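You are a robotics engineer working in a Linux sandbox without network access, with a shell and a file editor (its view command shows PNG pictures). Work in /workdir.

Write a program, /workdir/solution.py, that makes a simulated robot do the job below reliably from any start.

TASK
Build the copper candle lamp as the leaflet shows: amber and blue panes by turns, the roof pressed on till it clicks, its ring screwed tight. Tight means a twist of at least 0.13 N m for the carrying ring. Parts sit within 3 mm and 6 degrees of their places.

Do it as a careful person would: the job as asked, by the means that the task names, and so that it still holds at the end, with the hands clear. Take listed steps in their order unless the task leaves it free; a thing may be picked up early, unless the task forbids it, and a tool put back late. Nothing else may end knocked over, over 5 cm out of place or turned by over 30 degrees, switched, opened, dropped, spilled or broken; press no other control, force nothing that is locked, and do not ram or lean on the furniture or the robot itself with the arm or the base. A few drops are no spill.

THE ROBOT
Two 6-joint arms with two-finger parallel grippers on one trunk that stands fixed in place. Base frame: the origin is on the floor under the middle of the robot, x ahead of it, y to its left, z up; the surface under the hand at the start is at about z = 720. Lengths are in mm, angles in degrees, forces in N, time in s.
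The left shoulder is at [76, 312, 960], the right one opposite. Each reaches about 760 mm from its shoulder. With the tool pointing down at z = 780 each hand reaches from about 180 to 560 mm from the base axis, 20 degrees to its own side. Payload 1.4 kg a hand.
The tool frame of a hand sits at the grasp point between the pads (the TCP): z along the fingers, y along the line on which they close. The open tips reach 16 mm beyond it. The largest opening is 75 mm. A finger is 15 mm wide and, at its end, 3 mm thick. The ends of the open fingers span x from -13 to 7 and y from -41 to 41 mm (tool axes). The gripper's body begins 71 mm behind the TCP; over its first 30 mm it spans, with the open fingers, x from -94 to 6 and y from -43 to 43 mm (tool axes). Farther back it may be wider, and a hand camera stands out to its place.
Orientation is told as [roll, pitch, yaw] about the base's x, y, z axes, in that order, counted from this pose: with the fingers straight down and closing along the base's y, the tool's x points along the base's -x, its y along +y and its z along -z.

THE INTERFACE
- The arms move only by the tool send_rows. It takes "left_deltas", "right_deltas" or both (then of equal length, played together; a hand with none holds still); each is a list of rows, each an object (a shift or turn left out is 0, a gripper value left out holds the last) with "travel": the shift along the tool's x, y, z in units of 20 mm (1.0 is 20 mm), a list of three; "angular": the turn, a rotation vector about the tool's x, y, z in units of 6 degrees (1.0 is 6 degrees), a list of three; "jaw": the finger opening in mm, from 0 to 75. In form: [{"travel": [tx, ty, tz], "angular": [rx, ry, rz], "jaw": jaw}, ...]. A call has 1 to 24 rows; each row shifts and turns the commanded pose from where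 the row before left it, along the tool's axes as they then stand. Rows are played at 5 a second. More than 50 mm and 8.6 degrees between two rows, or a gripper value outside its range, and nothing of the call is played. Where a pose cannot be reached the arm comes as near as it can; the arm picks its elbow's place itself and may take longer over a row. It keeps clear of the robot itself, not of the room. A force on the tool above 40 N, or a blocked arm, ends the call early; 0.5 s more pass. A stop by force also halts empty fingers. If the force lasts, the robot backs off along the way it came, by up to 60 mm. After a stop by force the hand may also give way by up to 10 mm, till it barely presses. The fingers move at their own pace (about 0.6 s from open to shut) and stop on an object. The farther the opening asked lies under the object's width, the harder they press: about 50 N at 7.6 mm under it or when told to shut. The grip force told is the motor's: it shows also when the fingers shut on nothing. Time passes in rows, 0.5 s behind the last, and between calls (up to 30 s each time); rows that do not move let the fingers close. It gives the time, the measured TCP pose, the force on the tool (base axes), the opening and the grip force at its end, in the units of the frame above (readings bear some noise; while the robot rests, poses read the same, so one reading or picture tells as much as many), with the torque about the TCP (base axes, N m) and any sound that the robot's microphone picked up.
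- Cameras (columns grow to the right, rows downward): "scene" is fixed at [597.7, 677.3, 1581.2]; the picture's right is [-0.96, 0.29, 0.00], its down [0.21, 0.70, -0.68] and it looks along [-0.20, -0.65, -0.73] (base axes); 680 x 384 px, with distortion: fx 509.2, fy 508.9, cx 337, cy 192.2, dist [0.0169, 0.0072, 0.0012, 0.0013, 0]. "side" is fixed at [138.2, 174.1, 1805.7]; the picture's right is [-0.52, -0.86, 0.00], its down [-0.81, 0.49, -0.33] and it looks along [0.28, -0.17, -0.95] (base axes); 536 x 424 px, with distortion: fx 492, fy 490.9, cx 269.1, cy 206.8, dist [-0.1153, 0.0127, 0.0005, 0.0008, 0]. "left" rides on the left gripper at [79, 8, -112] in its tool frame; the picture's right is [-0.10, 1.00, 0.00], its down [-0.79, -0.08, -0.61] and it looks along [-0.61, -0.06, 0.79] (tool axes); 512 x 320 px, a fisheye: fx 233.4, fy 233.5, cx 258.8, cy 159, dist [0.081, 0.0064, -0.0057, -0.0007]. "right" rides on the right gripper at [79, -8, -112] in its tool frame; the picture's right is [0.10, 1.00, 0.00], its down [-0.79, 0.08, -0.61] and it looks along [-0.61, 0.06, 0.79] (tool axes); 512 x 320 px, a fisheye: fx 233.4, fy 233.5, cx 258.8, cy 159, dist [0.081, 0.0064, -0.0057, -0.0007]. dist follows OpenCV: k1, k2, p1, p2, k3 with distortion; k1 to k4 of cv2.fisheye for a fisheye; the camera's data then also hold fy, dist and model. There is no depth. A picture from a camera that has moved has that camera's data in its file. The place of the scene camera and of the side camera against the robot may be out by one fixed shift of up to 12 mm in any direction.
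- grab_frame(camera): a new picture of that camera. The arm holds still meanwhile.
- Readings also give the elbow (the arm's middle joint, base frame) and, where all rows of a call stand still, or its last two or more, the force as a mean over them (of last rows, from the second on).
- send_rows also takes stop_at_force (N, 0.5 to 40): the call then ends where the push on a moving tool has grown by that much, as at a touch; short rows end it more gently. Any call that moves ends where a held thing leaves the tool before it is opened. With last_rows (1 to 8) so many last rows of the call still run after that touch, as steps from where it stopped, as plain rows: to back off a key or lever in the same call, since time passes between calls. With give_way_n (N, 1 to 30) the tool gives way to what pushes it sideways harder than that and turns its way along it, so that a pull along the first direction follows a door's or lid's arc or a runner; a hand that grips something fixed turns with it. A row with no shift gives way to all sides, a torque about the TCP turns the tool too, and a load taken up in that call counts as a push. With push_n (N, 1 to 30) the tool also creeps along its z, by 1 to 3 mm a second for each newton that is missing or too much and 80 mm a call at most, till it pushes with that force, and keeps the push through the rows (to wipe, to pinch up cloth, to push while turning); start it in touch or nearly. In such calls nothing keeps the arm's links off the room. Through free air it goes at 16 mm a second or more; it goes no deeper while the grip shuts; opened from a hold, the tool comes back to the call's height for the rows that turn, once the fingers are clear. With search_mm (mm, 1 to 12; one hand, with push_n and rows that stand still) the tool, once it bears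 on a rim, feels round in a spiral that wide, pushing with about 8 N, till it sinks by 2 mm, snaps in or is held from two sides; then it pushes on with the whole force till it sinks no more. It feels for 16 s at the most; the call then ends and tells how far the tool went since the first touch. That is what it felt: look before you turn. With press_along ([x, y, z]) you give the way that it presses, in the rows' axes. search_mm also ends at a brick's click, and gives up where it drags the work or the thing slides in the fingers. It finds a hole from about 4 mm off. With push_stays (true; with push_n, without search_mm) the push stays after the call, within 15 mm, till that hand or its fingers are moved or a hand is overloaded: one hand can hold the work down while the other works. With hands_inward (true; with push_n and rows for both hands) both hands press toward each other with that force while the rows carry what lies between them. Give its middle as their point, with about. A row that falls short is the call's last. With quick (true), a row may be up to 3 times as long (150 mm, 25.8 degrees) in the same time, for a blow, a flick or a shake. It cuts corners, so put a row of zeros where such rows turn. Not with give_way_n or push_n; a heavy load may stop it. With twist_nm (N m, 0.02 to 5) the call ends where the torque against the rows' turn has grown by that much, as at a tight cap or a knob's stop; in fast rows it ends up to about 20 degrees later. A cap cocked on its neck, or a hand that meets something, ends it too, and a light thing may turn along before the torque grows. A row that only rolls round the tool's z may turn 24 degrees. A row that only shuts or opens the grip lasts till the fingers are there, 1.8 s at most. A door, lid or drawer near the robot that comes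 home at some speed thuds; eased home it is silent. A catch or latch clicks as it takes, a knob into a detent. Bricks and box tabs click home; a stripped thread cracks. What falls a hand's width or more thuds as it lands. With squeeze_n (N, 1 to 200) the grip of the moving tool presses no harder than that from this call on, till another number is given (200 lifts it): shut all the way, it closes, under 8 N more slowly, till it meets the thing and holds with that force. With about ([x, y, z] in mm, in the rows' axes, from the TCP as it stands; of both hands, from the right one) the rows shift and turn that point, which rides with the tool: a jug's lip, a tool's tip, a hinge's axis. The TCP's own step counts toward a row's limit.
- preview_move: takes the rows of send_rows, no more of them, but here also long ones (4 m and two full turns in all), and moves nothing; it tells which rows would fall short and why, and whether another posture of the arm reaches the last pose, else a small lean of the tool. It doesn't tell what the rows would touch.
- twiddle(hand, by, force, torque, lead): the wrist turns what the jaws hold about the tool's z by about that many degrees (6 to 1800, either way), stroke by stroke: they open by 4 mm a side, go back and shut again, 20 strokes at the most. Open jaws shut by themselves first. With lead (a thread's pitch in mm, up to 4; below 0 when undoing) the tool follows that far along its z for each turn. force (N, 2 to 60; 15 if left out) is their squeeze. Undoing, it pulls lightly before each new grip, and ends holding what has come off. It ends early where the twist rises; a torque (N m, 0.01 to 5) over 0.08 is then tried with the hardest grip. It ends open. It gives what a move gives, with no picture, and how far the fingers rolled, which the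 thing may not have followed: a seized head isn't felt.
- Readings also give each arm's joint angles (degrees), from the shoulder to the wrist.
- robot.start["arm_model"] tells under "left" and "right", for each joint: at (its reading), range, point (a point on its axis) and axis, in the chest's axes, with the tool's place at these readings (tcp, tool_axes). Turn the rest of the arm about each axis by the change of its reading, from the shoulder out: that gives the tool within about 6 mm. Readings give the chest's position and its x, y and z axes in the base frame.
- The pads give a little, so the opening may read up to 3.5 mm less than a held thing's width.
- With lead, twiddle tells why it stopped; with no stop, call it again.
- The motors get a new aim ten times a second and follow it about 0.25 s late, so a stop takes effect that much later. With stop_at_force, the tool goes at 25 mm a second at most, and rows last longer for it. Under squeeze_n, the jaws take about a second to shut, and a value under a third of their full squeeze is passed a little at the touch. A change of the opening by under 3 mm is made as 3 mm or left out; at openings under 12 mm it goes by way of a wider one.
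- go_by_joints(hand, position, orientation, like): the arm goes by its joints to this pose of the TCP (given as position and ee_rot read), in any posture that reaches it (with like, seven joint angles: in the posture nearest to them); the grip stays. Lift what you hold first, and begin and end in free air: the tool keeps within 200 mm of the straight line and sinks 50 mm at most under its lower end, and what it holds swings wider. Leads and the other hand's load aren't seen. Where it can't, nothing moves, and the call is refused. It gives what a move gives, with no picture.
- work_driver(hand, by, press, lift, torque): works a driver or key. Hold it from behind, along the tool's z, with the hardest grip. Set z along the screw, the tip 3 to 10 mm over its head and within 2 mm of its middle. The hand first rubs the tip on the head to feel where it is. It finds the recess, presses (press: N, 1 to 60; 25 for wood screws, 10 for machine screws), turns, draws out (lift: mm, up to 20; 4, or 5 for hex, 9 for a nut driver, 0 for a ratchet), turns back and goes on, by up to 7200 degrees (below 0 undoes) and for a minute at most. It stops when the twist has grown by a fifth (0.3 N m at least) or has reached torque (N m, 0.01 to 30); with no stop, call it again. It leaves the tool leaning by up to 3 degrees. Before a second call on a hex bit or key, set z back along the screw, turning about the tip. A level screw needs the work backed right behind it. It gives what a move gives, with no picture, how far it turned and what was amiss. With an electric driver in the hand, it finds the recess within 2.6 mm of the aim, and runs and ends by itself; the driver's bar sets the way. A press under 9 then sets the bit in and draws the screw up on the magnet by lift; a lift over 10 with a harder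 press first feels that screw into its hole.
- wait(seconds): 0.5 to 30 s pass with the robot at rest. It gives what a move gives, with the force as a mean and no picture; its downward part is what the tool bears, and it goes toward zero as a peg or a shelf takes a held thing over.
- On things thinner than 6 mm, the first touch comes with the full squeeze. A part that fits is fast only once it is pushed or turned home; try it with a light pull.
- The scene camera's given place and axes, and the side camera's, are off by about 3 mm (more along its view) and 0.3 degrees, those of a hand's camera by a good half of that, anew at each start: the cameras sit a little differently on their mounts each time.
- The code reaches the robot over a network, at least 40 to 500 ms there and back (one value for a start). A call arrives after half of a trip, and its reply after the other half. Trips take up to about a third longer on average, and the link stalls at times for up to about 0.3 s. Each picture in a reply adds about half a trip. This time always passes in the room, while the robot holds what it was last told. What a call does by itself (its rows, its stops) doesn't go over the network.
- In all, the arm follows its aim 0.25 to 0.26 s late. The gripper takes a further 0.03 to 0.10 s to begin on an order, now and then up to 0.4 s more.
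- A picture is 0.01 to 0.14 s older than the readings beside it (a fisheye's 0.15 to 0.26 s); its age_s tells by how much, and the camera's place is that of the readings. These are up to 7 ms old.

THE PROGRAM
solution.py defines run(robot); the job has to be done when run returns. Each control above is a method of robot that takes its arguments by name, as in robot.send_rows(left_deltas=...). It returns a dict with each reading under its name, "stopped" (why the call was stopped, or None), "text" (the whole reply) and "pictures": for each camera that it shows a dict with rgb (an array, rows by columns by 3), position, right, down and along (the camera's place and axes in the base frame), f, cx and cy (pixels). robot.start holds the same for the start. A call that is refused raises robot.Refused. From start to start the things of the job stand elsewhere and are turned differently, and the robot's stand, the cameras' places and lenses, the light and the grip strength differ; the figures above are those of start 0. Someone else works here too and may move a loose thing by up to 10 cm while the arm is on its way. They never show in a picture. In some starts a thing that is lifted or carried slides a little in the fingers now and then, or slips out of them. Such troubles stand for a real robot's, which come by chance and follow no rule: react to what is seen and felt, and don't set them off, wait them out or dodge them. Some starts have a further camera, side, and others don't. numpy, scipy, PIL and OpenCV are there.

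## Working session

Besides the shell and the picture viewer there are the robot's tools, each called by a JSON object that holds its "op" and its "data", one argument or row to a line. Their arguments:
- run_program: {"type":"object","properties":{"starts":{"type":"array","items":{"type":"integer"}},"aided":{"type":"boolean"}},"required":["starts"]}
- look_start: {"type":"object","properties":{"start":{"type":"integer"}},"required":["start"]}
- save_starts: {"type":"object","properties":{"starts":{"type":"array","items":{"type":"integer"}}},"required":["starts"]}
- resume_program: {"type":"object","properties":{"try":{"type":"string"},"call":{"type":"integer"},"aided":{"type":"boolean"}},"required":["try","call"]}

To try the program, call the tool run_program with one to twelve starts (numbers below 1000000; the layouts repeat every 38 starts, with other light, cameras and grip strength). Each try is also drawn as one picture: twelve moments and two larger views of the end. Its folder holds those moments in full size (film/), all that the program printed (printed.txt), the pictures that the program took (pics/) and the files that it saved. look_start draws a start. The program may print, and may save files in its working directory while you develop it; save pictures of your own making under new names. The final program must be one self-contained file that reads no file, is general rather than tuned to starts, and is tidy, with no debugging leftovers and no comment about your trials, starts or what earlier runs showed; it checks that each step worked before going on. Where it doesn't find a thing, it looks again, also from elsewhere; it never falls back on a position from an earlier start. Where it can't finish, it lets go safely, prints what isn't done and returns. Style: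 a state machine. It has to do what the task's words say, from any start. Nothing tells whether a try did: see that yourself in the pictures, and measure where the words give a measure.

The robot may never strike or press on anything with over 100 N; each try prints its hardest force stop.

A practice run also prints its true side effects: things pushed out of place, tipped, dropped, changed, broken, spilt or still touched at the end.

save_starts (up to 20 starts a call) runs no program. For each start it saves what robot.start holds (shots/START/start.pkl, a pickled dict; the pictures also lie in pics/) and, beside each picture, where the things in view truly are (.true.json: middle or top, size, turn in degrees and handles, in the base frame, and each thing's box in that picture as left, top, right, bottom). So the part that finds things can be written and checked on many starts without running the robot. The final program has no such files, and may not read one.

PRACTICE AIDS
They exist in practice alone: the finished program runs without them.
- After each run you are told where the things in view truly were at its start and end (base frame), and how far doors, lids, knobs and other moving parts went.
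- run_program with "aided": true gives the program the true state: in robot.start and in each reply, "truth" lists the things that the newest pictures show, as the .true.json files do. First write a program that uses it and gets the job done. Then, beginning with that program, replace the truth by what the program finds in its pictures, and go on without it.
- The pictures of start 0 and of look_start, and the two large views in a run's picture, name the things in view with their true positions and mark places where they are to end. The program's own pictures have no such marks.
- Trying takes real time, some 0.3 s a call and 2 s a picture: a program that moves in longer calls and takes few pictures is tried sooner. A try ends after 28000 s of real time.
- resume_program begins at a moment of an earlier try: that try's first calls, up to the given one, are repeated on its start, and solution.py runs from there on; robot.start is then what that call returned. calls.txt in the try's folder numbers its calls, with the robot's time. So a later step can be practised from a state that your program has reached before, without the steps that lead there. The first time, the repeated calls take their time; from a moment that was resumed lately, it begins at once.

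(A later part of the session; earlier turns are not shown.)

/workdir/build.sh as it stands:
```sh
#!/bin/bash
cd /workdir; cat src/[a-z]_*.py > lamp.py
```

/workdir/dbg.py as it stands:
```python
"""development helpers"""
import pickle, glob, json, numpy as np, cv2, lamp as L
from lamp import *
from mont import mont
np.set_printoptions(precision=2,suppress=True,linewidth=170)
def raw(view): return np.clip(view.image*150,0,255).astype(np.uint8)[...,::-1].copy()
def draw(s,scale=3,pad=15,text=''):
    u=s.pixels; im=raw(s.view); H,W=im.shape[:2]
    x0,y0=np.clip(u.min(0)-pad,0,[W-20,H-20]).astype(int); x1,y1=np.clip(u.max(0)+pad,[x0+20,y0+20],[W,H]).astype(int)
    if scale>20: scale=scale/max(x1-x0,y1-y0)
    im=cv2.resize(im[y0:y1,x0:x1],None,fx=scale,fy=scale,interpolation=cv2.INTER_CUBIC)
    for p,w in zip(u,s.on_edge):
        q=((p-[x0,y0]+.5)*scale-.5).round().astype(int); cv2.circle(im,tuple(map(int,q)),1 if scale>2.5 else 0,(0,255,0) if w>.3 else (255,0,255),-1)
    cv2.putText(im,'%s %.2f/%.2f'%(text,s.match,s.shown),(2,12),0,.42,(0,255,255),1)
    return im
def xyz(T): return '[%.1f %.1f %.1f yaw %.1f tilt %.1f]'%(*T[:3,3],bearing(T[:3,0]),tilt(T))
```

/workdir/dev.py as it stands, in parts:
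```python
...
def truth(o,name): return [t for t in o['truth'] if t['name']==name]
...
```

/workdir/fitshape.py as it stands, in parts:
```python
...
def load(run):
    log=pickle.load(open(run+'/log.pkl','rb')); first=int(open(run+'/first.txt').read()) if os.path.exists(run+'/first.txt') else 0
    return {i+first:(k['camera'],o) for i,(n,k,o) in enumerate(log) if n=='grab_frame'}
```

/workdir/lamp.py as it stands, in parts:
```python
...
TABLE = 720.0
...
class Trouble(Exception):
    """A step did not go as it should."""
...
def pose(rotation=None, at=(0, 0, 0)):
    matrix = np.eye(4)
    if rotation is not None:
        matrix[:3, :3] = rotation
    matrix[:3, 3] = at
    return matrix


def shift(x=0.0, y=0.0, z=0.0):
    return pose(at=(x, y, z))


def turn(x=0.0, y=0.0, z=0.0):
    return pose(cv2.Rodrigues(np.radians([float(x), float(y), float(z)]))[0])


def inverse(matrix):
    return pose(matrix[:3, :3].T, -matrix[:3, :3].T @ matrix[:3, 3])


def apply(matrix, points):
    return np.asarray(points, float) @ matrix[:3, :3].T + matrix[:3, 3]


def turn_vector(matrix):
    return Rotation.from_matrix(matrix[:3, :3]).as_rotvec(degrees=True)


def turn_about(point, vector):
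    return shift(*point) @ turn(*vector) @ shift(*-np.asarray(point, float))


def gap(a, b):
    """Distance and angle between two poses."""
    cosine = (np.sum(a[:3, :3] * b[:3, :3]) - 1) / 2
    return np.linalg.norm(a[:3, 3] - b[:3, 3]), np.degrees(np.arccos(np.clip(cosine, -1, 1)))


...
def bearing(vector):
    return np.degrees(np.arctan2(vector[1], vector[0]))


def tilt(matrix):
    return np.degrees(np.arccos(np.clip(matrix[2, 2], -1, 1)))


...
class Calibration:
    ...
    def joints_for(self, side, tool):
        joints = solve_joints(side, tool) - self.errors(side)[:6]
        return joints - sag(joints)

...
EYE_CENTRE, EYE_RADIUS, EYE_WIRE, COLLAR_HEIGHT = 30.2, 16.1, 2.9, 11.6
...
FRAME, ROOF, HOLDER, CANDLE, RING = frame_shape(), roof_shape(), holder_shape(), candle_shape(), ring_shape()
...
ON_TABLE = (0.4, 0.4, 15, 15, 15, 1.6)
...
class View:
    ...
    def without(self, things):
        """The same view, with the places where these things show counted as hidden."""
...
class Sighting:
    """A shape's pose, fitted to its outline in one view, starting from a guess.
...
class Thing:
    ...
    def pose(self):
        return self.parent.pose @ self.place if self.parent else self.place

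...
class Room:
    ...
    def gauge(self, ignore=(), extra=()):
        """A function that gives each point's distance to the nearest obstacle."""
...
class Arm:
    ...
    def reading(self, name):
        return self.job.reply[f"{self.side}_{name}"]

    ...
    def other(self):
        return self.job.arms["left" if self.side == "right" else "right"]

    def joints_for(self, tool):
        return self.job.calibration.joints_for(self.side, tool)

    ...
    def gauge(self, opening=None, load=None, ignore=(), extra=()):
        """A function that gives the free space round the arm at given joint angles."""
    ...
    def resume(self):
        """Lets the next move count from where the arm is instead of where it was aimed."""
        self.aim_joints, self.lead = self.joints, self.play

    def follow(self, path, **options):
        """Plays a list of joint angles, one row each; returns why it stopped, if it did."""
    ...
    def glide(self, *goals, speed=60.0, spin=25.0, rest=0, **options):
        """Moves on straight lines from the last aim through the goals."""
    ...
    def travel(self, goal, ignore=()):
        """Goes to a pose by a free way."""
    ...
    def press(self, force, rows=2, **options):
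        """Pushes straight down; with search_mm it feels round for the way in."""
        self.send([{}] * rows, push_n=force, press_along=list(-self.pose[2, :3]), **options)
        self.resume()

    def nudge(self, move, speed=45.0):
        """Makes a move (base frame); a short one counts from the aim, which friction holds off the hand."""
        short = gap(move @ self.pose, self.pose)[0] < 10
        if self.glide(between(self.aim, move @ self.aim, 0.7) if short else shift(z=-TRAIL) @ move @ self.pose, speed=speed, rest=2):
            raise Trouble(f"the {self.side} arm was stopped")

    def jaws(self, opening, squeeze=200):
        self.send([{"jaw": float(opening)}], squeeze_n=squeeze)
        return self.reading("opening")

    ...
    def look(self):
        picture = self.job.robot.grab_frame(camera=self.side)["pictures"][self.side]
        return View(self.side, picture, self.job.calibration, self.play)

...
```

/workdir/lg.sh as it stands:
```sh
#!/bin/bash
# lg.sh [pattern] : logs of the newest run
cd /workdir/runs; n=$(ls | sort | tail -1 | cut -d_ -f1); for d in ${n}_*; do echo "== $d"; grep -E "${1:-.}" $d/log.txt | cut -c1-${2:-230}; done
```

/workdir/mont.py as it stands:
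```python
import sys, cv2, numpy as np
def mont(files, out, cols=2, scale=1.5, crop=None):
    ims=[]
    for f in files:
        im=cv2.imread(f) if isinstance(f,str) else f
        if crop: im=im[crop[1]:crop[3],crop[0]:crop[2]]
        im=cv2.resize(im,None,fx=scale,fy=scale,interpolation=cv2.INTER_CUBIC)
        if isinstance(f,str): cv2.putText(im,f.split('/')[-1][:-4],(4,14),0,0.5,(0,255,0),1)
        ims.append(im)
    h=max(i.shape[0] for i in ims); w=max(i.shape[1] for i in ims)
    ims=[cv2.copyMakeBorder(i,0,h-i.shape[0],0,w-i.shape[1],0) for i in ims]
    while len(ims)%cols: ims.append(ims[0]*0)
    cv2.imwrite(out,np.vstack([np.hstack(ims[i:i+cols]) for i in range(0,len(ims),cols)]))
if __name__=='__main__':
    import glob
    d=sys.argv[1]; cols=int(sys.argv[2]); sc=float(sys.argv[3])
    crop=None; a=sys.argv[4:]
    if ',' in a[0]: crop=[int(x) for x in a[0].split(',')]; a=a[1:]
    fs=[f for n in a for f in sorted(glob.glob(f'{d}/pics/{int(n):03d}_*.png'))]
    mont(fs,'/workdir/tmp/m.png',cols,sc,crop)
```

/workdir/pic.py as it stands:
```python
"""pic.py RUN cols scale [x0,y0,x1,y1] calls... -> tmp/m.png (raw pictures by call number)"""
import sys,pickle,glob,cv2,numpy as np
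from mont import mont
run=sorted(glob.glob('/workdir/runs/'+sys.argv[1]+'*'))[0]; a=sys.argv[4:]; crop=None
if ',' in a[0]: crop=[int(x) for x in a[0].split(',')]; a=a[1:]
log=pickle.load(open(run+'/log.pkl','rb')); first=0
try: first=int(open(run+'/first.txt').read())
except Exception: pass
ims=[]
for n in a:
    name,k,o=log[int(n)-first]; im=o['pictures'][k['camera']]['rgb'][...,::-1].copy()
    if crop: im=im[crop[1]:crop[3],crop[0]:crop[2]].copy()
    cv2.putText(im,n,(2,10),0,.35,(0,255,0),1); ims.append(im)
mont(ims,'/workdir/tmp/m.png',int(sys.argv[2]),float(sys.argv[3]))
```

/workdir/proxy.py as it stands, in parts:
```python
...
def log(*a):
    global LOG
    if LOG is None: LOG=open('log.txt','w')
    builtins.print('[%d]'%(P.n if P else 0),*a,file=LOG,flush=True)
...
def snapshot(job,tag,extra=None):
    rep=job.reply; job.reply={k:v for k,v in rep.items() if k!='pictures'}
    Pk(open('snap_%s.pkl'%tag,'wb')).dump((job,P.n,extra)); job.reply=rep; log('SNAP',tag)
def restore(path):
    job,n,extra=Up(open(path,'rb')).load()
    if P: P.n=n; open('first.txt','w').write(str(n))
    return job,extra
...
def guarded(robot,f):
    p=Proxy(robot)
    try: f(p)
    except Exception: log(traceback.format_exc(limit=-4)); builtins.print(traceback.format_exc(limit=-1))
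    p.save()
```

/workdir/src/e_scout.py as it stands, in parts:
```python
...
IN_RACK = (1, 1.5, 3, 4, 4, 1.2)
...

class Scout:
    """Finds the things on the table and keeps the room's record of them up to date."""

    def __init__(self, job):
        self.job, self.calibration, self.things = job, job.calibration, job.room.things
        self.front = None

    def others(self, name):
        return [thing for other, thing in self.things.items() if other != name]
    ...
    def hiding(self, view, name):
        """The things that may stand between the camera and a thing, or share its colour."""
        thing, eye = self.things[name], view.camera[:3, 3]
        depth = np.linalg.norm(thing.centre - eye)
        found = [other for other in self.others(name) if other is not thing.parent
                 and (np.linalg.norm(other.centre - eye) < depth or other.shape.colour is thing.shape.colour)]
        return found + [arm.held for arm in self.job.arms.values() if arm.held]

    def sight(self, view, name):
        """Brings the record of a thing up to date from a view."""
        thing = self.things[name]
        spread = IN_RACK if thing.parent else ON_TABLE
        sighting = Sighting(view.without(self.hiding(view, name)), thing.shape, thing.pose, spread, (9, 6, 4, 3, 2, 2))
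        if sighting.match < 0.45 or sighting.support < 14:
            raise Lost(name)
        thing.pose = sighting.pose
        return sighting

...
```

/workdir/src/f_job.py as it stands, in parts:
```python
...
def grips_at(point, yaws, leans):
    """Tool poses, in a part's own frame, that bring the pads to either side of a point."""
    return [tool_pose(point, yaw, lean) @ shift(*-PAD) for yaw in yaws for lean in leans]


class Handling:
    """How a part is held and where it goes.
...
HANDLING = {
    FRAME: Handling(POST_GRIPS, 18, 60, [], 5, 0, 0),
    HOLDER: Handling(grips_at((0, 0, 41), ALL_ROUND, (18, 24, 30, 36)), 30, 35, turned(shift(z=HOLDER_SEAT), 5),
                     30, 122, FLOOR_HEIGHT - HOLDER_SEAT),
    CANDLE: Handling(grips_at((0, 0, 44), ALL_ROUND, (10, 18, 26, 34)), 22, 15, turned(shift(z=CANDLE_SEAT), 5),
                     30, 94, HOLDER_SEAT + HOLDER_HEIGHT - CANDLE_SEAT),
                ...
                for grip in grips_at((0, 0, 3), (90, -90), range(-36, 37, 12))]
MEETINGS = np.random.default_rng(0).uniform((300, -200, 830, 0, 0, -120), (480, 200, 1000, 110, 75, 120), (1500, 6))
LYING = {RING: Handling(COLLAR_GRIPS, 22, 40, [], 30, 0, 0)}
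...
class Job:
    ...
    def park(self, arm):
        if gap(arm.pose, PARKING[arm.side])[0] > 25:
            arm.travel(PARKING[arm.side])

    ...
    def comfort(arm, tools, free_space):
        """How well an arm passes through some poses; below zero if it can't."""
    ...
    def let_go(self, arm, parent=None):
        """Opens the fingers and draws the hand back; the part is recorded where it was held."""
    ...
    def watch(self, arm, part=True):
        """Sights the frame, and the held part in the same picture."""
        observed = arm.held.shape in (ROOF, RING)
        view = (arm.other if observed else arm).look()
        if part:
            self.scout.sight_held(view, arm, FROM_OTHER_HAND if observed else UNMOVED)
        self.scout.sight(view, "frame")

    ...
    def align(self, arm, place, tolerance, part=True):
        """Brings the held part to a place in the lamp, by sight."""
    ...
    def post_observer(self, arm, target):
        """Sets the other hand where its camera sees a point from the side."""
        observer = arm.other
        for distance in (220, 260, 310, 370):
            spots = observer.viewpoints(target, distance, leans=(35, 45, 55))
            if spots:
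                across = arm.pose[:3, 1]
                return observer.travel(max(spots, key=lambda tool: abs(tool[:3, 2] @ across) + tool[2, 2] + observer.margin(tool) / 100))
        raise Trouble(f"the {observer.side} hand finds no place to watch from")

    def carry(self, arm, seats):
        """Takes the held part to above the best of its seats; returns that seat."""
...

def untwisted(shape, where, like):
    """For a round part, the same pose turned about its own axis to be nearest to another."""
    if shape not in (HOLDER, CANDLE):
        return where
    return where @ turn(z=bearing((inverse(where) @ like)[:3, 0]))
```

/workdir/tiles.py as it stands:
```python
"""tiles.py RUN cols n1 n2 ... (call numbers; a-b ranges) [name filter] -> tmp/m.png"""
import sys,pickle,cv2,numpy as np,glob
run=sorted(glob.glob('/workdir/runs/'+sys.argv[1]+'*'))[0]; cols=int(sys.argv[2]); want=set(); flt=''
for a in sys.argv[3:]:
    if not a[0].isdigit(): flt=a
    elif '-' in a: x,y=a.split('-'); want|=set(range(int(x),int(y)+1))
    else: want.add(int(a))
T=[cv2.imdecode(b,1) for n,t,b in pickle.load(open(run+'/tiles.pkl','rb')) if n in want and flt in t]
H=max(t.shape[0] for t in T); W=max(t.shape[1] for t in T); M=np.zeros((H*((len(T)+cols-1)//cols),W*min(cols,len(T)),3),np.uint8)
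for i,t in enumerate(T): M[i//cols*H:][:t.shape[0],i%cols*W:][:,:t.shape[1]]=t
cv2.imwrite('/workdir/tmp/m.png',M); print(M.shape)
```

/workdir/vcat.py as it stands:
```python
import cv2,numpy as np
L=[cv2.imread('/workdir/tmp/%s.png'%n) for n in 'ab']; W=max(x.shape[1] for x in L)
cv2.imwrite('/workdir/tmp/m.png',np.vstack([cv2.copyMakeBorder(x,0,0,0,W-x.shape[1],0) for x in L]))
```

```bash
cd /workdir && ./lg.sh
```

```text
== 022_start0
[328] MOVE [367.8 -208.3 733.2 yaw 162.4 tilt 102.0] 10.987096309661865
[330]   jaws right 42 -> 41.8 N 0.2
[332]   see ring 0.87/0.96 [453.8 -404.3 732.2 yaw 162.5 tilt 102.0] [460.0, -386.0, 728.0] y161.0 t102
[334]   see ring 0.79/0.59 [453.7 -405.5 730.2 yaw 162.5 tilt 102.1] [460.0, -386.0, 728.0] y161.0 t102
[336]   see ring 0.71/0.35 [453.8 -404.8 729.2 yaw 162.2 tilt 102.2] [460.0, -386.0, 728.0] y161.0 t102
[338]   see ring 0.78/0.31 [453.0 -404.1 729.1 yaw 160.7 tilt 102.2] [460.0, -386.0, 728.0] y161.0 t102
[339]   jaws right 0 -> 21.3 N 38.9
[341]   see held ring 0.85/0.41 ('grip', array([-27.2,   0.2,   4.1]), 'tilt 102.2') 
[344]   jaws right 31 -> 31.2 N 0.1
[345] 0.6078890316445382 [-0.0 9.2 -2.9 yaw -90.0 tilt 78.0] ['[380.4 -196.5 840.3 yaw -132.8 tilt 128.1]', '[6.8 -0.0 37.6 yaw -0.0 tilt 140.0]']
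[346]   jaws right 42 -> 42.2 N 0.1
[348]   see ring 0.83/0.95 [368.9 -208.4 733.4 yaw 164.1 tilt 101.9] [376.0, -189.0, 728.0] y164.0 t102
[350]   see ring 0.80/0.91 [368.0 -208.2 732.5 yaw 163.7 tilt 101.9] [376.0, -189.0, 728.0] y164.0 t102
[352]   see ring 0.85/0.58 [368.0 -207.7 731.7 yaw 163.5 tilt 102.0] [376.0, -189.0, 728.0] y164.0 t102
[353]   jaws right 0 -> 21.3 N 38.7
[355]   see held ring 0.77/0.41 ('grip', array([-24.1,  -0.1,  14.9]), 'tilt 102.2') 
[355] SNAP ringpicked
[356]   jaws left 26 -> 25.5 N 0.0
[359]   see held ring 0.90/0.72 ('grip', array([-28.3,  -1. ,  14.4]), 'tilt 52.7') 
[361]   see held ring 0.93/0.73 ('grip', array([-26.7,  -1.8,  12.8]), 'tilt 52.3') 
[363]   see held ring 0.82/0.73 ('grip', array([-26.3,  -1.8,  12.4]), 'tilt 52.4') 
[365]   jaws left 0 -> 5.3 N 50.0
[366]   jaws right 35 -> 35.0 N 0.1
[368]   see held ring 0.67/0.36 ('grip', array([ 5. , -1.2, 15.2]), 'tilt 52.4') 
[368] SNAP handed
[371]   see held ring 0.54/0.29 ('grip', array([ 1.5, -1.1, 16. ]), 'tilt 1.3') 
[371]   see frame 0.63/0.43 [377.8 47.4 719.6 yaw 51.2 tilt 0.4] [379.0, 44.0, 780.0] y-129.0 t0
[371]   rel [2.7 7.1 220.2 yaw 122.3 tilt 1.1] F [2.1, -1.3, -0.6] lag [-3.   0.2 -1.7] true [-3.  6.] z222.0 t1 ft0
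[371] [366.3 54.5 977.7 yaw 172.5 tilt 141.5] [-46.69   4.74 104.08  35.44  23.31 -28.14]
[371] SNAP over
```

```bash
cd /workdir && python3 tiles.py 022 4 363 368 371 && cp tmp/m.png tmp/a.png && python3 pic.py 022 3 0.85 363 368 371 && cp tmp/m.png tmp/b.png && python3 vcat.py; python3 -c "
import numpy as np
c=np.random.default_rng(0); c.permutation(np.zeros((60,3))); print(c.uniform(-90,90,10))"
```

```text
(330, 1320, 3)
[ 67.76716155 -79.45775374 -29.4989291  -62.94969596  -8.938914
  53.33836865 -48.48440238 -80.63616581 -17.18066883 -54.26765199]
```

View /workdir/tmp/m.png

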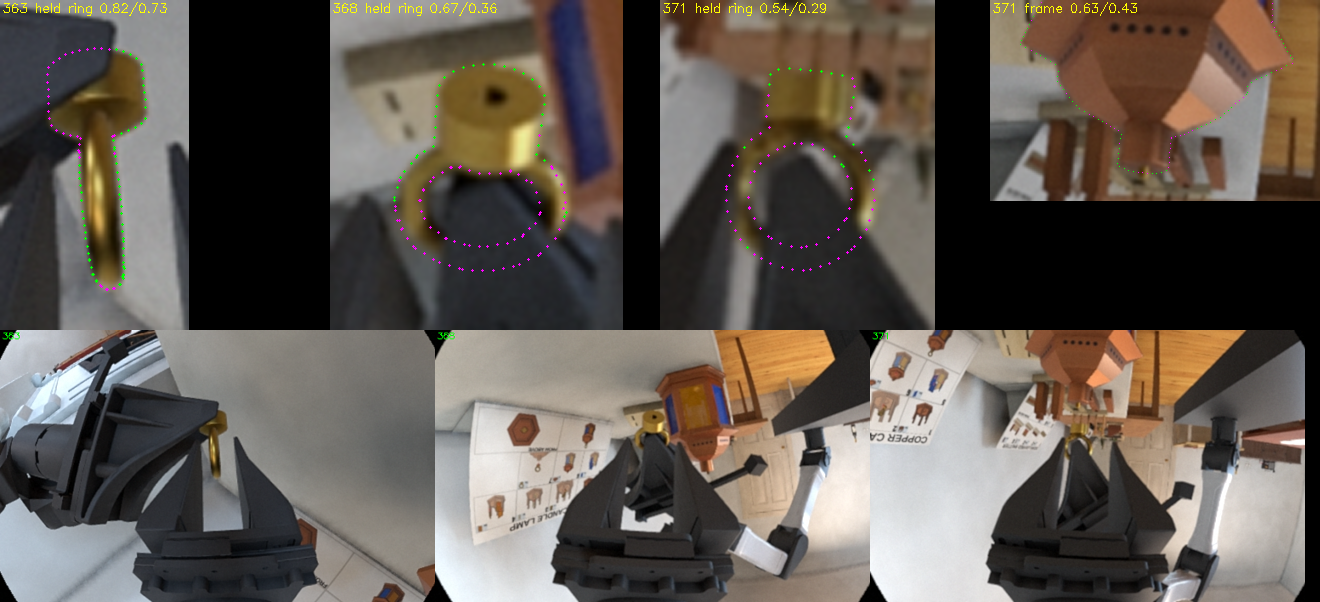

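```bash
cd /workdir && python3 - <<'E'
p='src/f_job.py'; s=open(p).read()
s=s.replace("leans=(35, 45, 55))","leans=(35, 45, 55) if arm.held.shape is ROOF else (15, 25, 35))")
open(p,'w').write(s)
E
./build.sh; cat > solution.py <<'E'
import sys; sys.path.insert(0,'/workdir')
from proxy import *
def go(p):
  j,_=restore('/workdir/runs/022_start0/snap_handed.pkl'); h=HANDLING[RING]; arm=j.arms['left']
  seat=j.carry(arm,h.seats)
  def tell(): log('ST',xyz(arm.pose),arm.reading('force'),arm.reading('ft_torque'),arm.reading('opening'),P.truth['carrying ring'][0]['yaw'])
  j.align(arm,shift(z=h.entry+10)@seat,2); j.align(arm,shift(z=h.entry+3)@seat,1.0); arm.look(); snapshot(j,'aligned',seat)
  arm.press(4,search_mm=3); log([l for l in j.reply['text'].split('\n') if 'went' in l]); j.watch(arm); tell(); arm.look(); snapshot(j,'onstud',seat)
  for k in range(4):
    start=arm.aim; at=arm.held.pose[:3,3]
    path=[arm.joints_for(turn_about(at,(0,0,-a))@start) for a in np.arange(5,26,5)]
    arm.follow(path,push_n=5,press_along=list(-arm.pose[2,:3]),twist_nm=0.15); arm.resume(); j.watch(arm); tell()
  arm.look(); snapshot(j,'turned')
def run(robot): guarded(robot,go)
E
```

```text
(no output)
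```

{"op": "resume_program", "data": {
  "try": "022_start0",
  "call": 368,
  "aided": true
}}

```text
start 0: the program ran to its end; ended at 584 s after 20 calls; force stops 0; side effects: tl ring is still touched; picture: runs/023_start0/film.png
truly, at the start (base frame, mm): copper frame middle [460.0, -56.0, 780.0], turned -146.0 degrees; candle holder middle [440.0, -229.0, 743.0], turned 93.0 degrees; short candle middle [370.0, 97.0, 750.0], turned 65.0 degrees; amber pane middle [509.0, 236.0, 777.0], turned -113.0 degrees; blue pane middle [474.0, 157.0, 777.0], turned -113.0 degrees; amber pane middle [520.0, 137.0, 777.0], turned -113.0 degrees; blue pane middle [554.0, 216.0, 777.0], turned -113.0 degrees; amber pane middle [600.0, 196.0, 777.0], turned -113.0 degrees; blue pane middle [566.0, 117.0, 777.0], turned -113.0 degrees; copper roof middle [572.0, -253.0, 765.0], turned -90.0 degrees; carrying ring middle [460.0, -386.0, 728.0], turned 161.0 degrees; button peg middle [440.0, 440.0, 748.0], turned 180.0 degrees; button peg middle [490.0, 440.0, 748.0], turned 180.0 degrees; cedar rail middle [545.0, 440.0, 801.0], turned -90.0 degrees; drilled stile middle [390.0, 700.0, 738.0], turned -90.0 degrees; rail rack middle [525.0, 440.0, 733.0], turned -90.0 degrees
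truly, at the end (base frame, mm): copper frame middle [379.0, 45.0, 781.0], turned -129.0 degrees; candle holder middle [379.0, 44.0, 757.0], turned 99.0 degrees; amber pane middle [429.0, 64.0, 790.0], turned -69.0 degrees; blue pane middle [328.0, 26.0, 790.0], turned -69.0 degrees; amber pane middle [369.0, -8.0, 790.0], turned 171.0 degrees; blue pane middle [387.0, 98.0, 790.0], turned 171.0 degrees; amber pane middle [336.0, 79.0, 789.0], turned -129.0 degrees; blue pane middle [420.0, 10.0, 790.0], turned -129.0 degrees; copper roof middle [378.0, 45.0, 877.0], turned -69.0 degrees; carrying ring middle [377.0, 46.0, 944.0], turned 171.0 degrees; pane rack middle [537.0, 176.0, 732.0], turned -113.0 degrees; candle lamp leaflet middle [764.0, -36.0, 853.0], turned -89.0 degrees; button peg middle [440.0, 440.0, 748.0], turned 180.0 degrees
Traceback (most recent call last):
  File "solution.py", line 6, in tell
    def tell(): log('ST',xyz(arm.pose),arm.reading('force'),arm.reading('ft_torque'),arm.reading('opening'),P.truth['carrying ring'][0]['yaw'])
                                                                                                            ^^^^^^^
AttributeError: 'NoneType' object has no attribute 'truth'
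```

```bash
cd /workdir && ./lg.sh
```

```text
== 023_start0
[371]   see held ring 0.78/0.44 ('grip', array([ 2.9, -0.8, 15.9]), 'tilt 1.3') 
[371]   see frame 0.88/0.65 [376.7 46.7 719.6 yaw 52.1 tilt 0.2] [379.0, 44.0, 780.0] y-129.0 t0
[371]   rel [2.7 7.4 219.4 yaw 121.3 tilt 1.1] F [0.8, -1.8, 0.7] lag [-3.   0.3 -1.6] true [-4.  5.] z222.0 t1 ft0
[373]   see held ring 0.74/0.45 ('grip', array([ 1.4, -0.7, 14.6]), 'tilt 0.5') 
[373]   see frame 0.91/0.60 [376.6 45.5 720.3 yaw 51.8 tilt 0.2] [379.0, 44.0, 780.0] y-129.0 t0
[373]   rel [-0.5 2.4 211.4 yaw 121.2 tilt 0.5] F [-0.8, -0.5, 1.0] lag [-2.6  0.3  0.2] true [-2.  0.] z213.0 t1 ft0
[375]   see held ring 0.83/0.40 ('grip', array([ 1.2, -2. , 13.8]), 'tilt 0.2') 
[375]   see frame 0.91/0.61 [376.5 45.3 720.3 yaw 51.7 tilt 0.3] [379.0, 44.0, 780.0] y-129.0 t0
[375]   rel [-0.8 0.5 210.9 yaw 120.7 tilt 0.1] F [-0.6, -0.8, -0.9] lag [-2.2  1.1 -1.4] true [-1.  0.] z211.0 t1 ft0
[377]   see held ring 0.70/0.45 ('grip', array([ 0.5, -3.6, 13.3]), 'tilt 0.6') 
[377]   see frame 0.92/0.59 [376.5 44.8 720.5 yaw 51.6 tilt 0.4] [379.0, 44.0, 780.0] y-129.0 t0
[377]   rel [-1.6 -1.3 207.9 yaw 120.4 tilt 0.5] F [0.1, 0.4, -1.3] lag [-2.3  0.9 -0.8] true [0. 0.] z208.0 t1 ft0
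[379]   see held ring 0.59/0.46 ('grip', array([ 0.5, -3.9, 13.2]), 'tilt 0.8') 
[379]   see frame 0.91/0.60 [376.2 44.7 720.6 yaw 51.8 tilt 0.5] [379.0, 44.0, 780.0] y-129.0 t0
[379]   rel [-1.2 -1.5 206.8 yaw 120.4 tilt 0.7] F [-0.2, -0.8, -1.1] lag [-1.6  0.2  0.1] true [1. 1.] z207.0 t1 ft0
[381]   see held ring 0.66/0.46 ('grip', array([ 1. , -3.1, 13.8]), 'tilt 0.5') 
[381]   see frame 0.91/0.60 [376.3 44.4 720.7 yaw 51.8 tilt 0.6] [379.0, 44.0, 780.0] y-129.0 t0
[381]   rel [1.5 -0.2 204.6 yaw 120.0 tilt 0.6] F [-1.3, 0.0, -0.7] lag [-1.1  0.9  0. ] true [2. 3.] z206.0 t1 ft0
[383]   see held ring 0.62/0.45 ('grip', array([ 1. , -2.7, 13.8]), 'tilt 0.8') 
[383]   see frame 0.89/0.60 [376.2 44.0 720.7 yaw 51.6 tilt 0.7] [379.0, 44.0, 780.0] y-129.0 t0
[383]   rel [2.0 0.0 204.4 yaw 120.4 tilt 1.1] F [-1.2, 0.0, -0.6] lag [-0.6  1.5 -0.4] true [2. 3.] z206.0 t1 ft0
[385]   see held ring 0.63/0.44 ('grip', array([ 1.1, -2.3, 14.6]), 'tilt 0.8') 
[385]   see frame 0.90/0.59 [376.0 44.0 720.6 yaw 51.5 tilt 0.7] [379.0, 44.0, 780.0] y-129.0 t0
[385]   rel [-0.8 -0.5 204.3 yaw 119.9 tilt 0.2] F [-2.0, 1.9, -2.5] lag [-1.3  0.1 -0.3] true [0. 1.] z206.0 t2 ft0
[386] SNAP aligned
[387] ['the left tool went since the first touch: [-1.1, 1.0, 0.1]']
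[388]   see held ring 0.59/0.43 ('grip', array([ 0.1, -0.5, 13.4]), 'tilt 3.9') 
[388]   see frame 0.88/0.57 [375.9 44.6 721.1 yaw 52.2 tilt 0.8] [379.0, 45.0, 781.0] y-129.0 t1
[388]   rel [-1.5 -1.0 196.9 yaw 120.1 tilt 3.4] F [2.6, -0.6, 0.0] lag [0. 0. 0.] true [-2.  1.] z199.0 t1 ft1
[388] Traceback (most recent call last):
  File "/workdir/proxy.py", line 83, in guarded
    try: f(p)
         ~^^^
  File "solution.py", line 8, in go
    arm.press(4,search_mm=3); log([l for l in j.reply['text'].split('\n') if 'went' in l]); j.watch(arm); tell(); arm.look(); snapshot(j,'onstud',seat)
                                                                                                          ~~~~^^
  File "solution.py", line 6, in tell
    def tell(): log('ST',xyz(arm.pose),arm.reading('force'),arm.reading('ft_torque'),arm.reading('opening'),P.truth['carrying ring'][0]['yaw'])
                                                                                                            ^^^^^^^
AttributeError: 'NoneType' object has no attribute 'truth'
```

```bash
cd /workdir && python3 tiles.py 023 4 385 388 && cp tmp/m.png tmp/a.png && python3 pic.py 023 2 1.3 385 386 && cp tmp/m.png tmp/b.png && python3 vcat.py; python3 - <<'E'
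import pickle
log=pickle.load(open('/workdir/runs/023_start0/log.pkl','rb')); print(log[387-368][2]['text'])
E
```

```text
(330, 1320, 3)
clock: 583.3
left_position: [366.5, 35.5, 963.4]
left_ee_rot: [-3.4, -45.1, -10.4]
left_force: [2.6, -0.6, 0.0]
left_mean force: [0.03, -0.55, 4.8]
left_ft_torque: [-0.05, -0.18, -0.04]
left_opening: 4.9
left_grasp_force: 49.3
left_joint angles: [47.0, 2.8, 0.0, 113.7, 22.9, 111.9, 26.9]
left_elbow: [82.0, 275.8, 1224.1]
right_position: [343.4, -70.1, 1045.1]
right_ee_rot: [0.7, -36.7, 77.1]
right_force: [1.4, 0.5, 0.3]
right_mean force: [0.6, 0.26, -0.17]
right_ft_torque: [0.04, -0.03, 0.02]
right_opening: 35.0
right_grasp_force: 0.1
right_joint angles: [31.7, 3.6, 0.0, 89.4, 59.9, 64.3, -39.4]
right_elbow: [91.2, -281.1, 1223.0]
left joints allow a turn about the tool's z of: [0.0, -90.0]
the left tool went since the first touch: [-1.1, 1.0, 0.1]
chest position: [0.2, 0.0, 959.9]
chest axes: [[1.0, 0.0, -0.0001], [0.0, 1.0, 0.0], [0.0001, 0.0, 1.0]]
```

View /workdir/tmp/m.png

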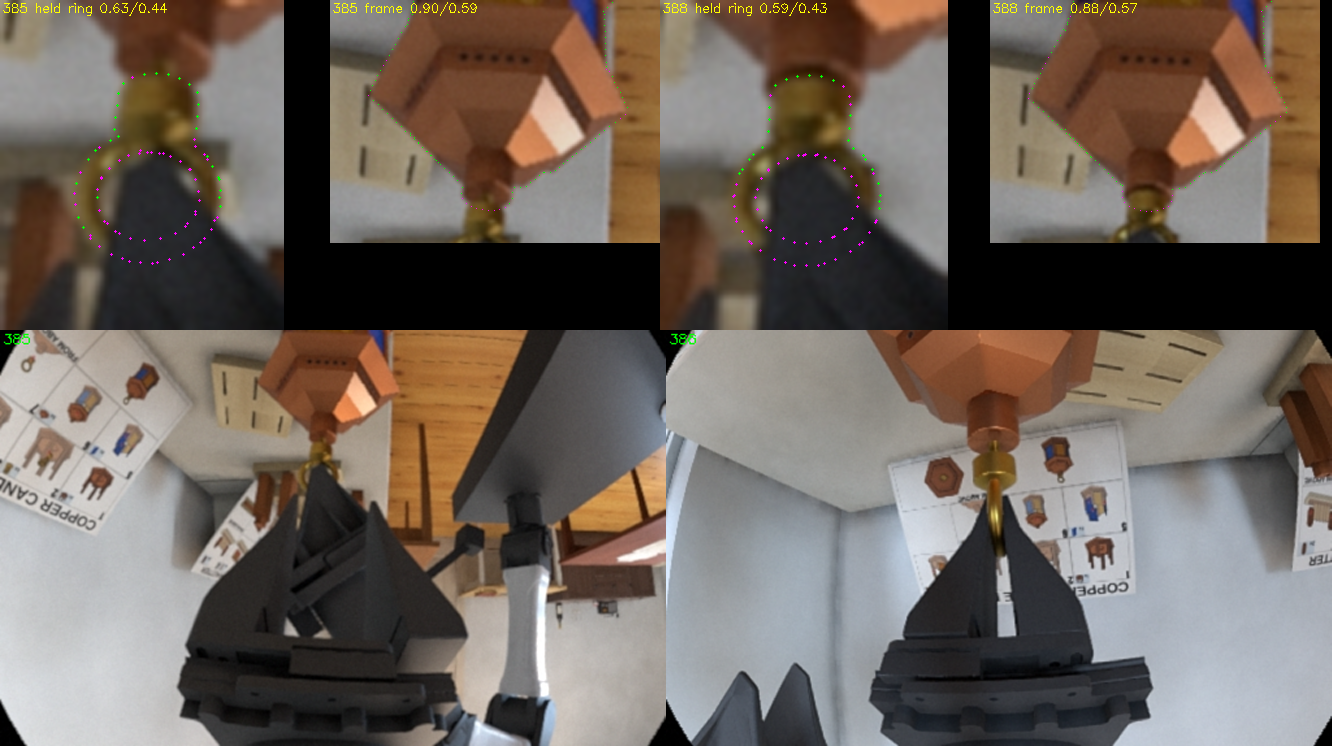

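```bash
cd /workdir && cat > solution.py <<'E'
import sys; sys.path.insert(0,'/workdir')
from proxy import *
def go(p):
  j,seat=restore('/workdir/runs/023_start0/snap_aligned.pkl'); h=HANDLING[RING]; arm=j.arms['left']; F=j.things['frame']
  def tell():
    arm.other.look(); t=p.truth['carrying ring'][0]; f=p.truth['copper frame'][0]
    log('ST',xyz(arm.held.pose),arm.reading('force'),arm.reading('ft_torque'),arm.reading('opening'),'true',t['centre'],t['yaw'],t['tilt'],'frame',f['centre'],f['yaw'],f['tilt'])
  tell()
  arm.press(4); tell(); snapshot(j,'onstud',seat)
  for k in range(5):
    start=arm.aim; at=arm.held.pose[:3,3]
    path=[arm.joints_for(turn_about(at,(0,0,-a))@start) for a in np.arange(5,21,5)]
    arm.follow(path,push_n=4,press_along=list(-arm.pose[2,:3]),twist_nm=0.15); arm.resume(); tell()
  snapshot(j,'turned')
  arm.jaws(26); tell(); arm.glide(shift(z=30)@arm.aim); tell(); arm.look()
def run(robot): guarded(robot,go)
E
```

```text
(no output)
```

{"op": "resume_program", "data": {
  "try": "023_start0",
  "call": 386,
  "aided": true
}}

```text
start 0: the program ran to its end; ended at 579 s after 18 calls; force stops 0; side effects: none; picture: runs/024_start0/film.png
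truly, at the start (base frame, mm): copper frame middle [460.0, -56.0, 780.0], turned -146.0 degrees; candle holder middle [440.0, -229.0, 743.0], turned 93.0 degrees; short candle middle [370.0, 97.0, 750.0], turned 65.0 degrees; amber pane middle [509.0, 236.0, 777.0], turned -113.0 degrees; blue pane middle [474.0, 157.0, 777.0], turned -113.0 degrees; amber pane middle [520.0, 137.0, 777.0], turned -113.0 degrees; blue pane middle [554.0, 216.0, 777.0], turned -113.0 degrees; amber pane middle [600.0, 196.0, 777.0], turned -113.0 degrees; blue pane middle [566.0, 117.0, 777.0], turned -113.0 degrees; copper roof middle [572.0, -253.0, 765.0], turned -90.0 degrees; carrying ring middle [460.0, -386.0, 728.0], turned 161.0 degrees; button peg middle [440.0, 440.0, 748.0], turned 180.0 degrees; button peg middle [490.0, 440.0, 748.0], turned 180.0 degrees; cedar rail middle [545.0, 440.0, 801.0], turned -90.0 degrees; drilled stile middle [390.0, 700.0, 738.0], turned -90.0 degrees; rail rack middle [525.0, 440.0, 733.0], turned -90.0 degrees
truly, at the end (base frame, mm): copper frame middle [380.0, 44.0, 780.0], turned -130.0 degrees; candle holder middle [380.0, 44.0, 756.0], turned 99.0 degrees; amber pane middle [430.0, 64.0, 789.0], turned -70.0 degrees; blue pane middle [329.0, 26.0, 789.0], turned -70.0 degrees; amber pane middle [370.0, -9.0, 789.0], turned 171.0 degrees; blue pane middle [389.0, 97.0, 789.0], turned 170.0 degrees; amber pane middle [338.0, 78.0, 789.0], turned -130.0 degrees; blue pane middle [421.0, 9.0, 789.0], turned -130.0 degrees; copper roof middle [380.0, 44.0, 877.0], turned -70.0 degrees; carrying ring middle [380.0, 44.0, 943.0], turned 70.0 degrees; pane rack middle [537.0, 176.0, 732.0], turned -113.0 degrees; candle lamp leaflet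 middle [764.0, -36.0, 853.0], turned -89.0 degrees
```

```bash
cd /workdir && ./lg.sh
```

```text
== 024_start0
[387] ST [376.9 45.5 925.0 yaw 171.4 tilt 0.8] [-2.0, 1.9, -2.5] [0.0, -0.06, 0.03] 4.9 true [379.0, 45.0, 951.0] 169.0 2 frame [379.0, 44.0, 780.0] -129.0 0
[389] ST [376.7 46.3 920.9 yaw 171.4 tilt 0.8] [-1.6, -0.5, 0.8] [0.01, -0.01, 0.02] 4.9 true [379.0, 45.0, 947.0] 169.0 2 frame [379.0, 44.0, 780.0] -129.0 0
[389] SNAP onstud
[391] ST [375.9 45.7 915.5 yaw 151.6 tilt 1.1] [-2.5, 1.2, 8.9] [0.1, 0.18, 0.03] 4.9 true [379.0, 44.0, 943.0] 150.0 0 frame [379.0, 44.0, 780.0] -129.0 0
[393] ST [375.5 45.7 915.4 yaw 131.6 tilt 1.2] [-6.3, 4.0, 5.5] [-0.12, -0.07, 0.05] 4.9 true [379.0, 44.0, 943.0] 130.0 0 frame [379.0, 44.0, 780.0] -129.0 0
[395] ST [375.4 45.8 915.1 yaw 111.3 tilt 1.5] [-4.5, 3.4, 2.6] [-0.22, -0.16, 0.07] 4.9 true [380.0, 44.0, 943.0] 109.0 0 frame [379.0, 44.0, 780.0] -129.0 0
[397] ST [374.4 45.7 914.5 yaw 91.5 tilt 1.5] [-2.2, 3.9, 4.2] [-0.26, -0.06, 0.03] 4.9 true [380.0, 44.0, 943.0] 90.0 0 frame [380.0, 44.0, 780.0] -129.0 0
[399] ST [373.6 47.0 913.7 yaw 71.8 tilt 1.6] [-4.4, 4.0, 2.1] [-0.35, -0.02, 0.01] 4.9 true [380.0, 44.0, 943.0] 70.0 0 frame [380.0, 44.0, 780.0] -130.0 0
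[399] SNAP turned
[400]   jaws left 26 -> 25.8 N 0.1
[401] ST [376.8 46.1 911.6 yaw 71.7 tilt 1.5] [-2.1, 1.7, -0.2] [0.02, 0.08, 0.02] 25.8 true [380.0, 44.0, 943.0] 70.0 0 frame [380.0, 44.0, 780.0] -130.0 0
[403] ST [378.3 45.3 940.8 yaw 71.5 tilt 1.1] [-0.4, 1.1, -2.1] [-0.06, 0.01, -0.01] 25.8 true [380.0, 44.0, 943.0] 70.0 0 frame [380.0, 44.0, 780.0] -130.0 0
```

```bash
cd /workdir && python3 - <<'E'
p='src/f_job.py'; s=open(p).read()
s=s.replace('''MEETINGS = ''','''RING_BY_RIM = Handling(grips_at((0, 0, EYE_CENTRE), (90, 270), (0, 10, 20, 30, 40)), 2 * (EYE_RADIUS + EYE_WIRE), 40, [], 30, 0, 0)
MEETINGS = ''')
s=s.replace('''

def untwisted(''','''
    def plan_stroke(self):
        """The arm, handling, grip and angle for the next turn of the ring."""
        ring, strokes = self.things["ring"], []
        for arm, handling in itertools.product(self.arms.values(), (HANDLING[RING], RING_BY_RIM)):
            free_space = arm.gauge(handling.gape, ignore=("ring", "arm"))
            for grip in handling.grips:
                rating = 1
                for angle in range(0, 181, 15):
                    tool = ring.pose @ turn(z=-angle) @ grip
                    rating = min(rating, self.comfort(arm, [tool, shift(z=handling.lift) @ tool], free_space))
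                    if rating <= 0:
                        break
                    strokes.append((angle * rating, arm, handling, grip, angle))
        if not any(stroke[0] for stroke in strokes):
            raise Trouble("no hand can turn the ring")
        return max(strokes, key=lambda stroke: stroke[0])[1:]

    def see_ring(self, arm):
        view = arm.look()
        self.scout.sight(view, "frame")
        ring = self.things["ring"]
        sighting = Sighting(view, RING, ring.pose, (0.3, 0.3, 6, 1, 1, 2), (5, 4, 3, 2, 2))
        place = inverse(ring.parent.pose) @ sighting.pose
        ring.place = shift(z=place[2, 3]) @ turn(z=bearing(place[:3, 0]))
        print('ring',sighting.match,place[:3,3],bearing(place[:3, 0]))

    def take_ring(self, arm, handling, grip):
        ring = self.things["ring"]
        arm.jaws(handling.gape)
        arm.travel(shift(z=handling.lift) @ ring.pose @ grip)
        self.see_ring(arm)
        arm.nudge(ring.pose @ grip @ inverse(arm.pose))
        self.see_ring(arm)
        arm.nudge(ring.pose @ grip @ inverse(arm.pose))
        arm.jaws(0, handling.squeeze)

    def twist(self, arm, angle, step, force, torque):
        """Turns the ring clockwise while pressing it down; tells how far the hand went."""
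        ring, start = self.things["ring"], arm.pose
        arm.resume()
        path = [arm.joints_for(turn_about(ring.pose[:3, 3], (0, 0, -each)) @ start) for each in np.arange(step, angle + 0.1, step)]
        stopped = arm.follow(path, push_n=force, press_along=list(-start[2, :3]), twist_nm=torque)
        arm.resume()
        gone = -turn_vector(arm.pose @ inverse(start))[2]
        ring.place = ring.place @ turn(z=-gone)
        return gone, stopped


def untwisted(''')
open(p,'w').write(s)
p='src/e_scout.py'; s=open(p).read()
s=s.replace('''        spread = IN_RACK if thing.parent else ON_TABLE
        sighting = Sighting(view.without(self.hiding(view, name)), thing.shape, thing.pose, spread, (9, 6, 4, 3, 2, 2))
''','''        guess, spread = (thing.pose, IN_RACK) if thing.parent else (settled(thing.shape, thing.pose), ON_TABLE)
        sighting = Sighting(view.without(self.hiding(view, name)), thing.shape, guess, spread, (9, 6, 4, 3, 2, 2))
''')
s=s.replace('''class Scout:''','''def settled(shape, where):
    """The nearest pose in which a shape rests on the table."""
    rests = [rest @ turn(z=yaw) for rest, _ in shape.rests for yaw in (0, 180)]
    rest = max(rests, key=lambda rest: rest[2, :3] @ where[2, :3])
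    turned = (where @ inverse(rest))[:2, :2]
    level = turn(z=np.degrees(np.arctan2(turned[1, 0] - turned[0, 1], turned.trace()))) @ rest
    return shift(*(apply(where, shape.centre) - apply(level, shape.centre))[:2], TABLE) @ level


class Scout:''')
open(p,'w').write(s)
E
./build.sh; cat > solution.py <<'E'
import sys; sys.path.insert(0,'/workdir')
from proxy import *
def go(p):
  j,seat=restore('/workdir/runs/024_start0/snap_turned.pkl'); h=HANDLING[RING]; arm=j.arms['left']; F=j.things['frame']
  def tell(*a):
    arm.look(); t=p.truth['carrying ring'][0]; f=p.truth['copper frame'][0]
    log('ST',*a,arm.reading('force'),arm.reading('ft_torque'),arm.reading('opening'),'true',t['centre'],t['yaw'],t['tilt'],'frame',f['centre'],f['yaw'],f['tilt'])
  j.let_go(arm,F); j.park(arm.other)
  for k in range(14):
    snapshot(j,'s%d'%k)
    arm,hd,grip,angle=j.plan_stroke(); log('PLAN',arm.side,hd.width,xyz(grip),angle)
    j.take_ring(arm,hd,grip); gone,stop=j.twist(arm,angle,5,4,0.15); tell(gone)
    arm.jaws(hd.gape); arm.glide(shift(z=30)@arm.aim)
    if stop: break
def run(robot): guarded(robot,go)
E
```

```text
(no output)
```

{"op": "resume_program", "data": {
  "try": "024_start0",
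  "call": 399,
  "aided": true
}}

```text
start 0: the program ran to its end; ended at 588 s after 7 calls; force stops 0; side effects: none; picture: runs/025_start0/film.png
truly, at the start (base frame, mm): copper frame middle [460.0, -56.0, 780.0], turned -146.0 degrees; candle holder middle [440.0, -229.0, 743.0], turned 93.0 degrees; short candle middle [370.0, 97.0, 750.0], turned 65.0 degrees; amber pane middle [509.0, 236.0, 777.0], turned -113.0 degrees; blue pane middle [474.0, 157.0, 777.0], turned -113.0 degrees; amber pane middle [520.0, 137.0, 777.0], turned -113.0 degrees; blue pane middle [554.0, 216.0, 777.0], turned -113.0 degrees; amber pane middle [600.0, 196.0, 777.0], turned -113.0 degrees; blue pane middle [566.0, 117.0, 777.0], turned -113.0 degrees; copper roof middle [572.0, -253.0, 765.0], turned -90.0 degrees; carrying ring middle [460.0, -386.0, 728.0], turned 161.0 degrees; button peg middle [440.0, 440.0, 748.0], turned 180.0 degrees; button peg middle [490.0, 440.0, 748.0], turned 180.0 degrees; cedar rail middle [545.0, 440.0, 801.0], turned -90.0 degrees; drilled stile middle [390.0, 700.0, 738.0], turned -90.0 degrees; rail rack middle [525.0, 440.0, 733.0], turned -90.0 degrees
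truly, at the end (base frame, mm): copper frame middle [380.0, 44.0, 780.0], turned -130.0 degrees; candle holder middle [380.0, 44.0, 756.0], turned 99.0 degrees; amber pane middle [430.0, 64.0, 789.0], turned -70.0 degrees; blue pane middle [329.0, 26.0, 789.0], turned -70.0 degrees; amber pane middle [370.0, -9.0, 789.0], turned 171.0 degrees; blue pane middle [389.0, 97.0, 789.0], turned 170.0 degrees; amber pane middle [338.0, 78.0, 789.0], turned -130.0 degrees; copper roof middle [380.0, 44.0, 877.0], turned -70.0 degrees; carrying ring middle [380.0, 44.0, 943.0], turned 70.0 degrees; pane rack middle [537.0, 176.0, 732.0], turned -113.0 degrees; button peg middle [440.0, 440.0, 748.0], turned 180.0 degrees; cedar rail middle [545.0, 440.0, 801.0], turned -90.0 degrees; button peg middle [490.0, 440.0, 748.0], turned 180.0 degrees; candle lamp leaflet middle [764.0, -36.0, 853.0], turned -89.0 degrees; cedar rail middle [605.0, 440.0, 801.0], turned -90.0 degrees; rail rack middle [525.0, 440.0, 733.0], turned -90.0 degrees
Traceback (most recent call last):
  File "/workdir/lamp.py", line 878, in nudge
    raise Trouble(f"the {self.side} arm was stopped")
lamp.Trouble: the right arm was stopped
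```

```bash
cd /workdir && ./lg.sh "ST |STOP|SOUND|PLAN|\] ring|Error|Lost|Trouble|SNAP"
```

```text
== 025_start0
[402] SNAP s0
[402] PLAN right 5.8 [-6.8 0.0 37.6 yaw 180.0 tilt 140.0] 75
[405] ring 0.5340372 [ -0.87   1.57 193.69] 22.968300863015454
[406]   STOP stopped in row 4 (right hand): the arm was blocked (hand on the other arm); the commanded pose is now the measured one
    raise Trouble(f"the {self.side} arm was stopped")
lamp.Trouble: the right arm was stopped
```

```bash
cd /workdir && python3 - <<'E'
p='src/f_job.py'; s=open(p).read()
s=s.replace('''        ring = self.things["ring"]
        arm.jaws(handling.gape)
''','''        ring = self.things["ring"]
        self.park(arm.other)
        arm.jaws(handling.gape)
''')
open(p,'w').write(s)
E
./build.sh; cat > t28.py <<'E'
from proxy import *
j,_=restore('runs/025_start0/snap_s0.pkl'); ring=j.things['ring']; print(xyz(ring.pose),xyz(ring.place))
for side,arm in j.arms.items():
  for h in (HANDLING[RING],RING_BY_RIM):
    fs=arm.gauge(h.gape,ignore=('ring','arm'))
    for g in h.grips[:5]:
        print(side,int(h.width),int(180-tilt(g)),' '.join('%3d'%(100*max(-.09,j.comfort(arm,[T,shift(z=30)@T],fs))) for T in [shift(*ring.pose[:3,3])@turn(z=a)@g for a in range(90,-181,-15)]))
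E
python3 t28.py
```

```text
[373.6 47.0 913.7 yaw 71.8 tilt 1.6] [-1.5 3.1 193.0 yaw 20.3 tilt 2.1]
left 5 0  -9  44  42  37  29  16  -9  -9  -9  -9  -9  -9  11  27  35  40  42  -9  -9
left 5 10  -9   5  28  42  53  62  69  74  77  77  75  70  63  54  43  30  12  -9  -9
left 5 20  -9  -9  -9  43  67  84  97  99  99  99  99  97  86  69  47   1  -9  -9  -9
left 5 30  -9  -9  -9  40  76  95  97  99  99  99  98  97  94  80  48  -9  -9  -9  -9
left 5 40  -9  -9  -9  32  83  95  97  99  99  99  99  97  94  88  44  -9  -9  -9  -9
left 38 0  -9  -9  -9  -9  -9  -9  -9  47  45  41  35  26   8  -9  -9  -9  -9  -9  23
left 38 10  -9  -9  -9  -9  -9  -9  -9  17  33  46  56  65  72  77  79  79  77  73  66
left 38 20  -9  -9  -9  -9  -9  -9  -9  -9  -9  46  69  86  97  99  99  99  99  97  88
left 38 30  -9  -9  -9  -9  -9  -9  -9  -9  -9  44  78  95  97  99  99  99  98  97  94
left 38 40  -9  -9  -9  -9  -9  -9  -9  -9  -9  36  84  95  97  99  99  99  99  97  94
right 5 0  -9  -9  -9  -9  -9  -9  -9  -9  -9  -9  -9  -9  -9  -9  -9  -9  -9  -9  -9
right 5 10  -9  -9  -9  -9  -9  -9  -9  -9  -9  -9  -9  -9  -9  -9  -9  -9  -9  -9  -9
right 5 20  64  79  86  88  84  74  55  -2  -9  -9  -9  -9  -9  -9  -9  -9  -9  -9  -9
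right 5 30  97  98  99  99  99  98  90  58  -9  -9  -9  -9  -9  -9  -9  -9  -9  -9  -9
right 5 40  97  98  99  99  99  98  95  79  -9  -9  -9  -9  -9  -9  -9  -9  -9  -9  -9
right 38 0  -9  -9  -9  -9  -9  -9  -9  -9  -9  -9  -9  -9  -9  -9  -9  -9  -9  -9  -9
right 38 10  -9  -9  -9  -9  -9  -9  -9  -9  -9  -9  -9  -9  -9  -9  -9  -9  -9  -9  -9
right 38 20  -9  -9  -9  -9  -9  41  67  81  89  90  86  77  59  22  -9  -9  -9  -9  -9
right 38 30  -9  -9  -9  -9  25  76  97  98  99  99  99  98  92  61  -9  -9  -9  -9  -9
right 38 40  -9  -9  -9  -9  46  94  97  98  99  99  99  98  95  81  -9  -9  -9  -9  -9
```

```bash
cd /workdir && python3 - <<'E'
p='src/f_job.py'; s=open(p).read()
s=s.replace('''strokes.append((angle * rating, arm''','''strokes.append((angle * rating / (200 + gap(arm.pose, tool)[0]), arm''')
open(p,'w').write(s)
E
./build.sh; sed -i "s/j.let_go(arm,F); j.park(arm.other)/j.let_go(arm,F); r=j.things['ring']; r.place=shift(z=198)@turn(z=bearing(r.place[:3,0]))/" solution.py
```

```text
(no output)
```

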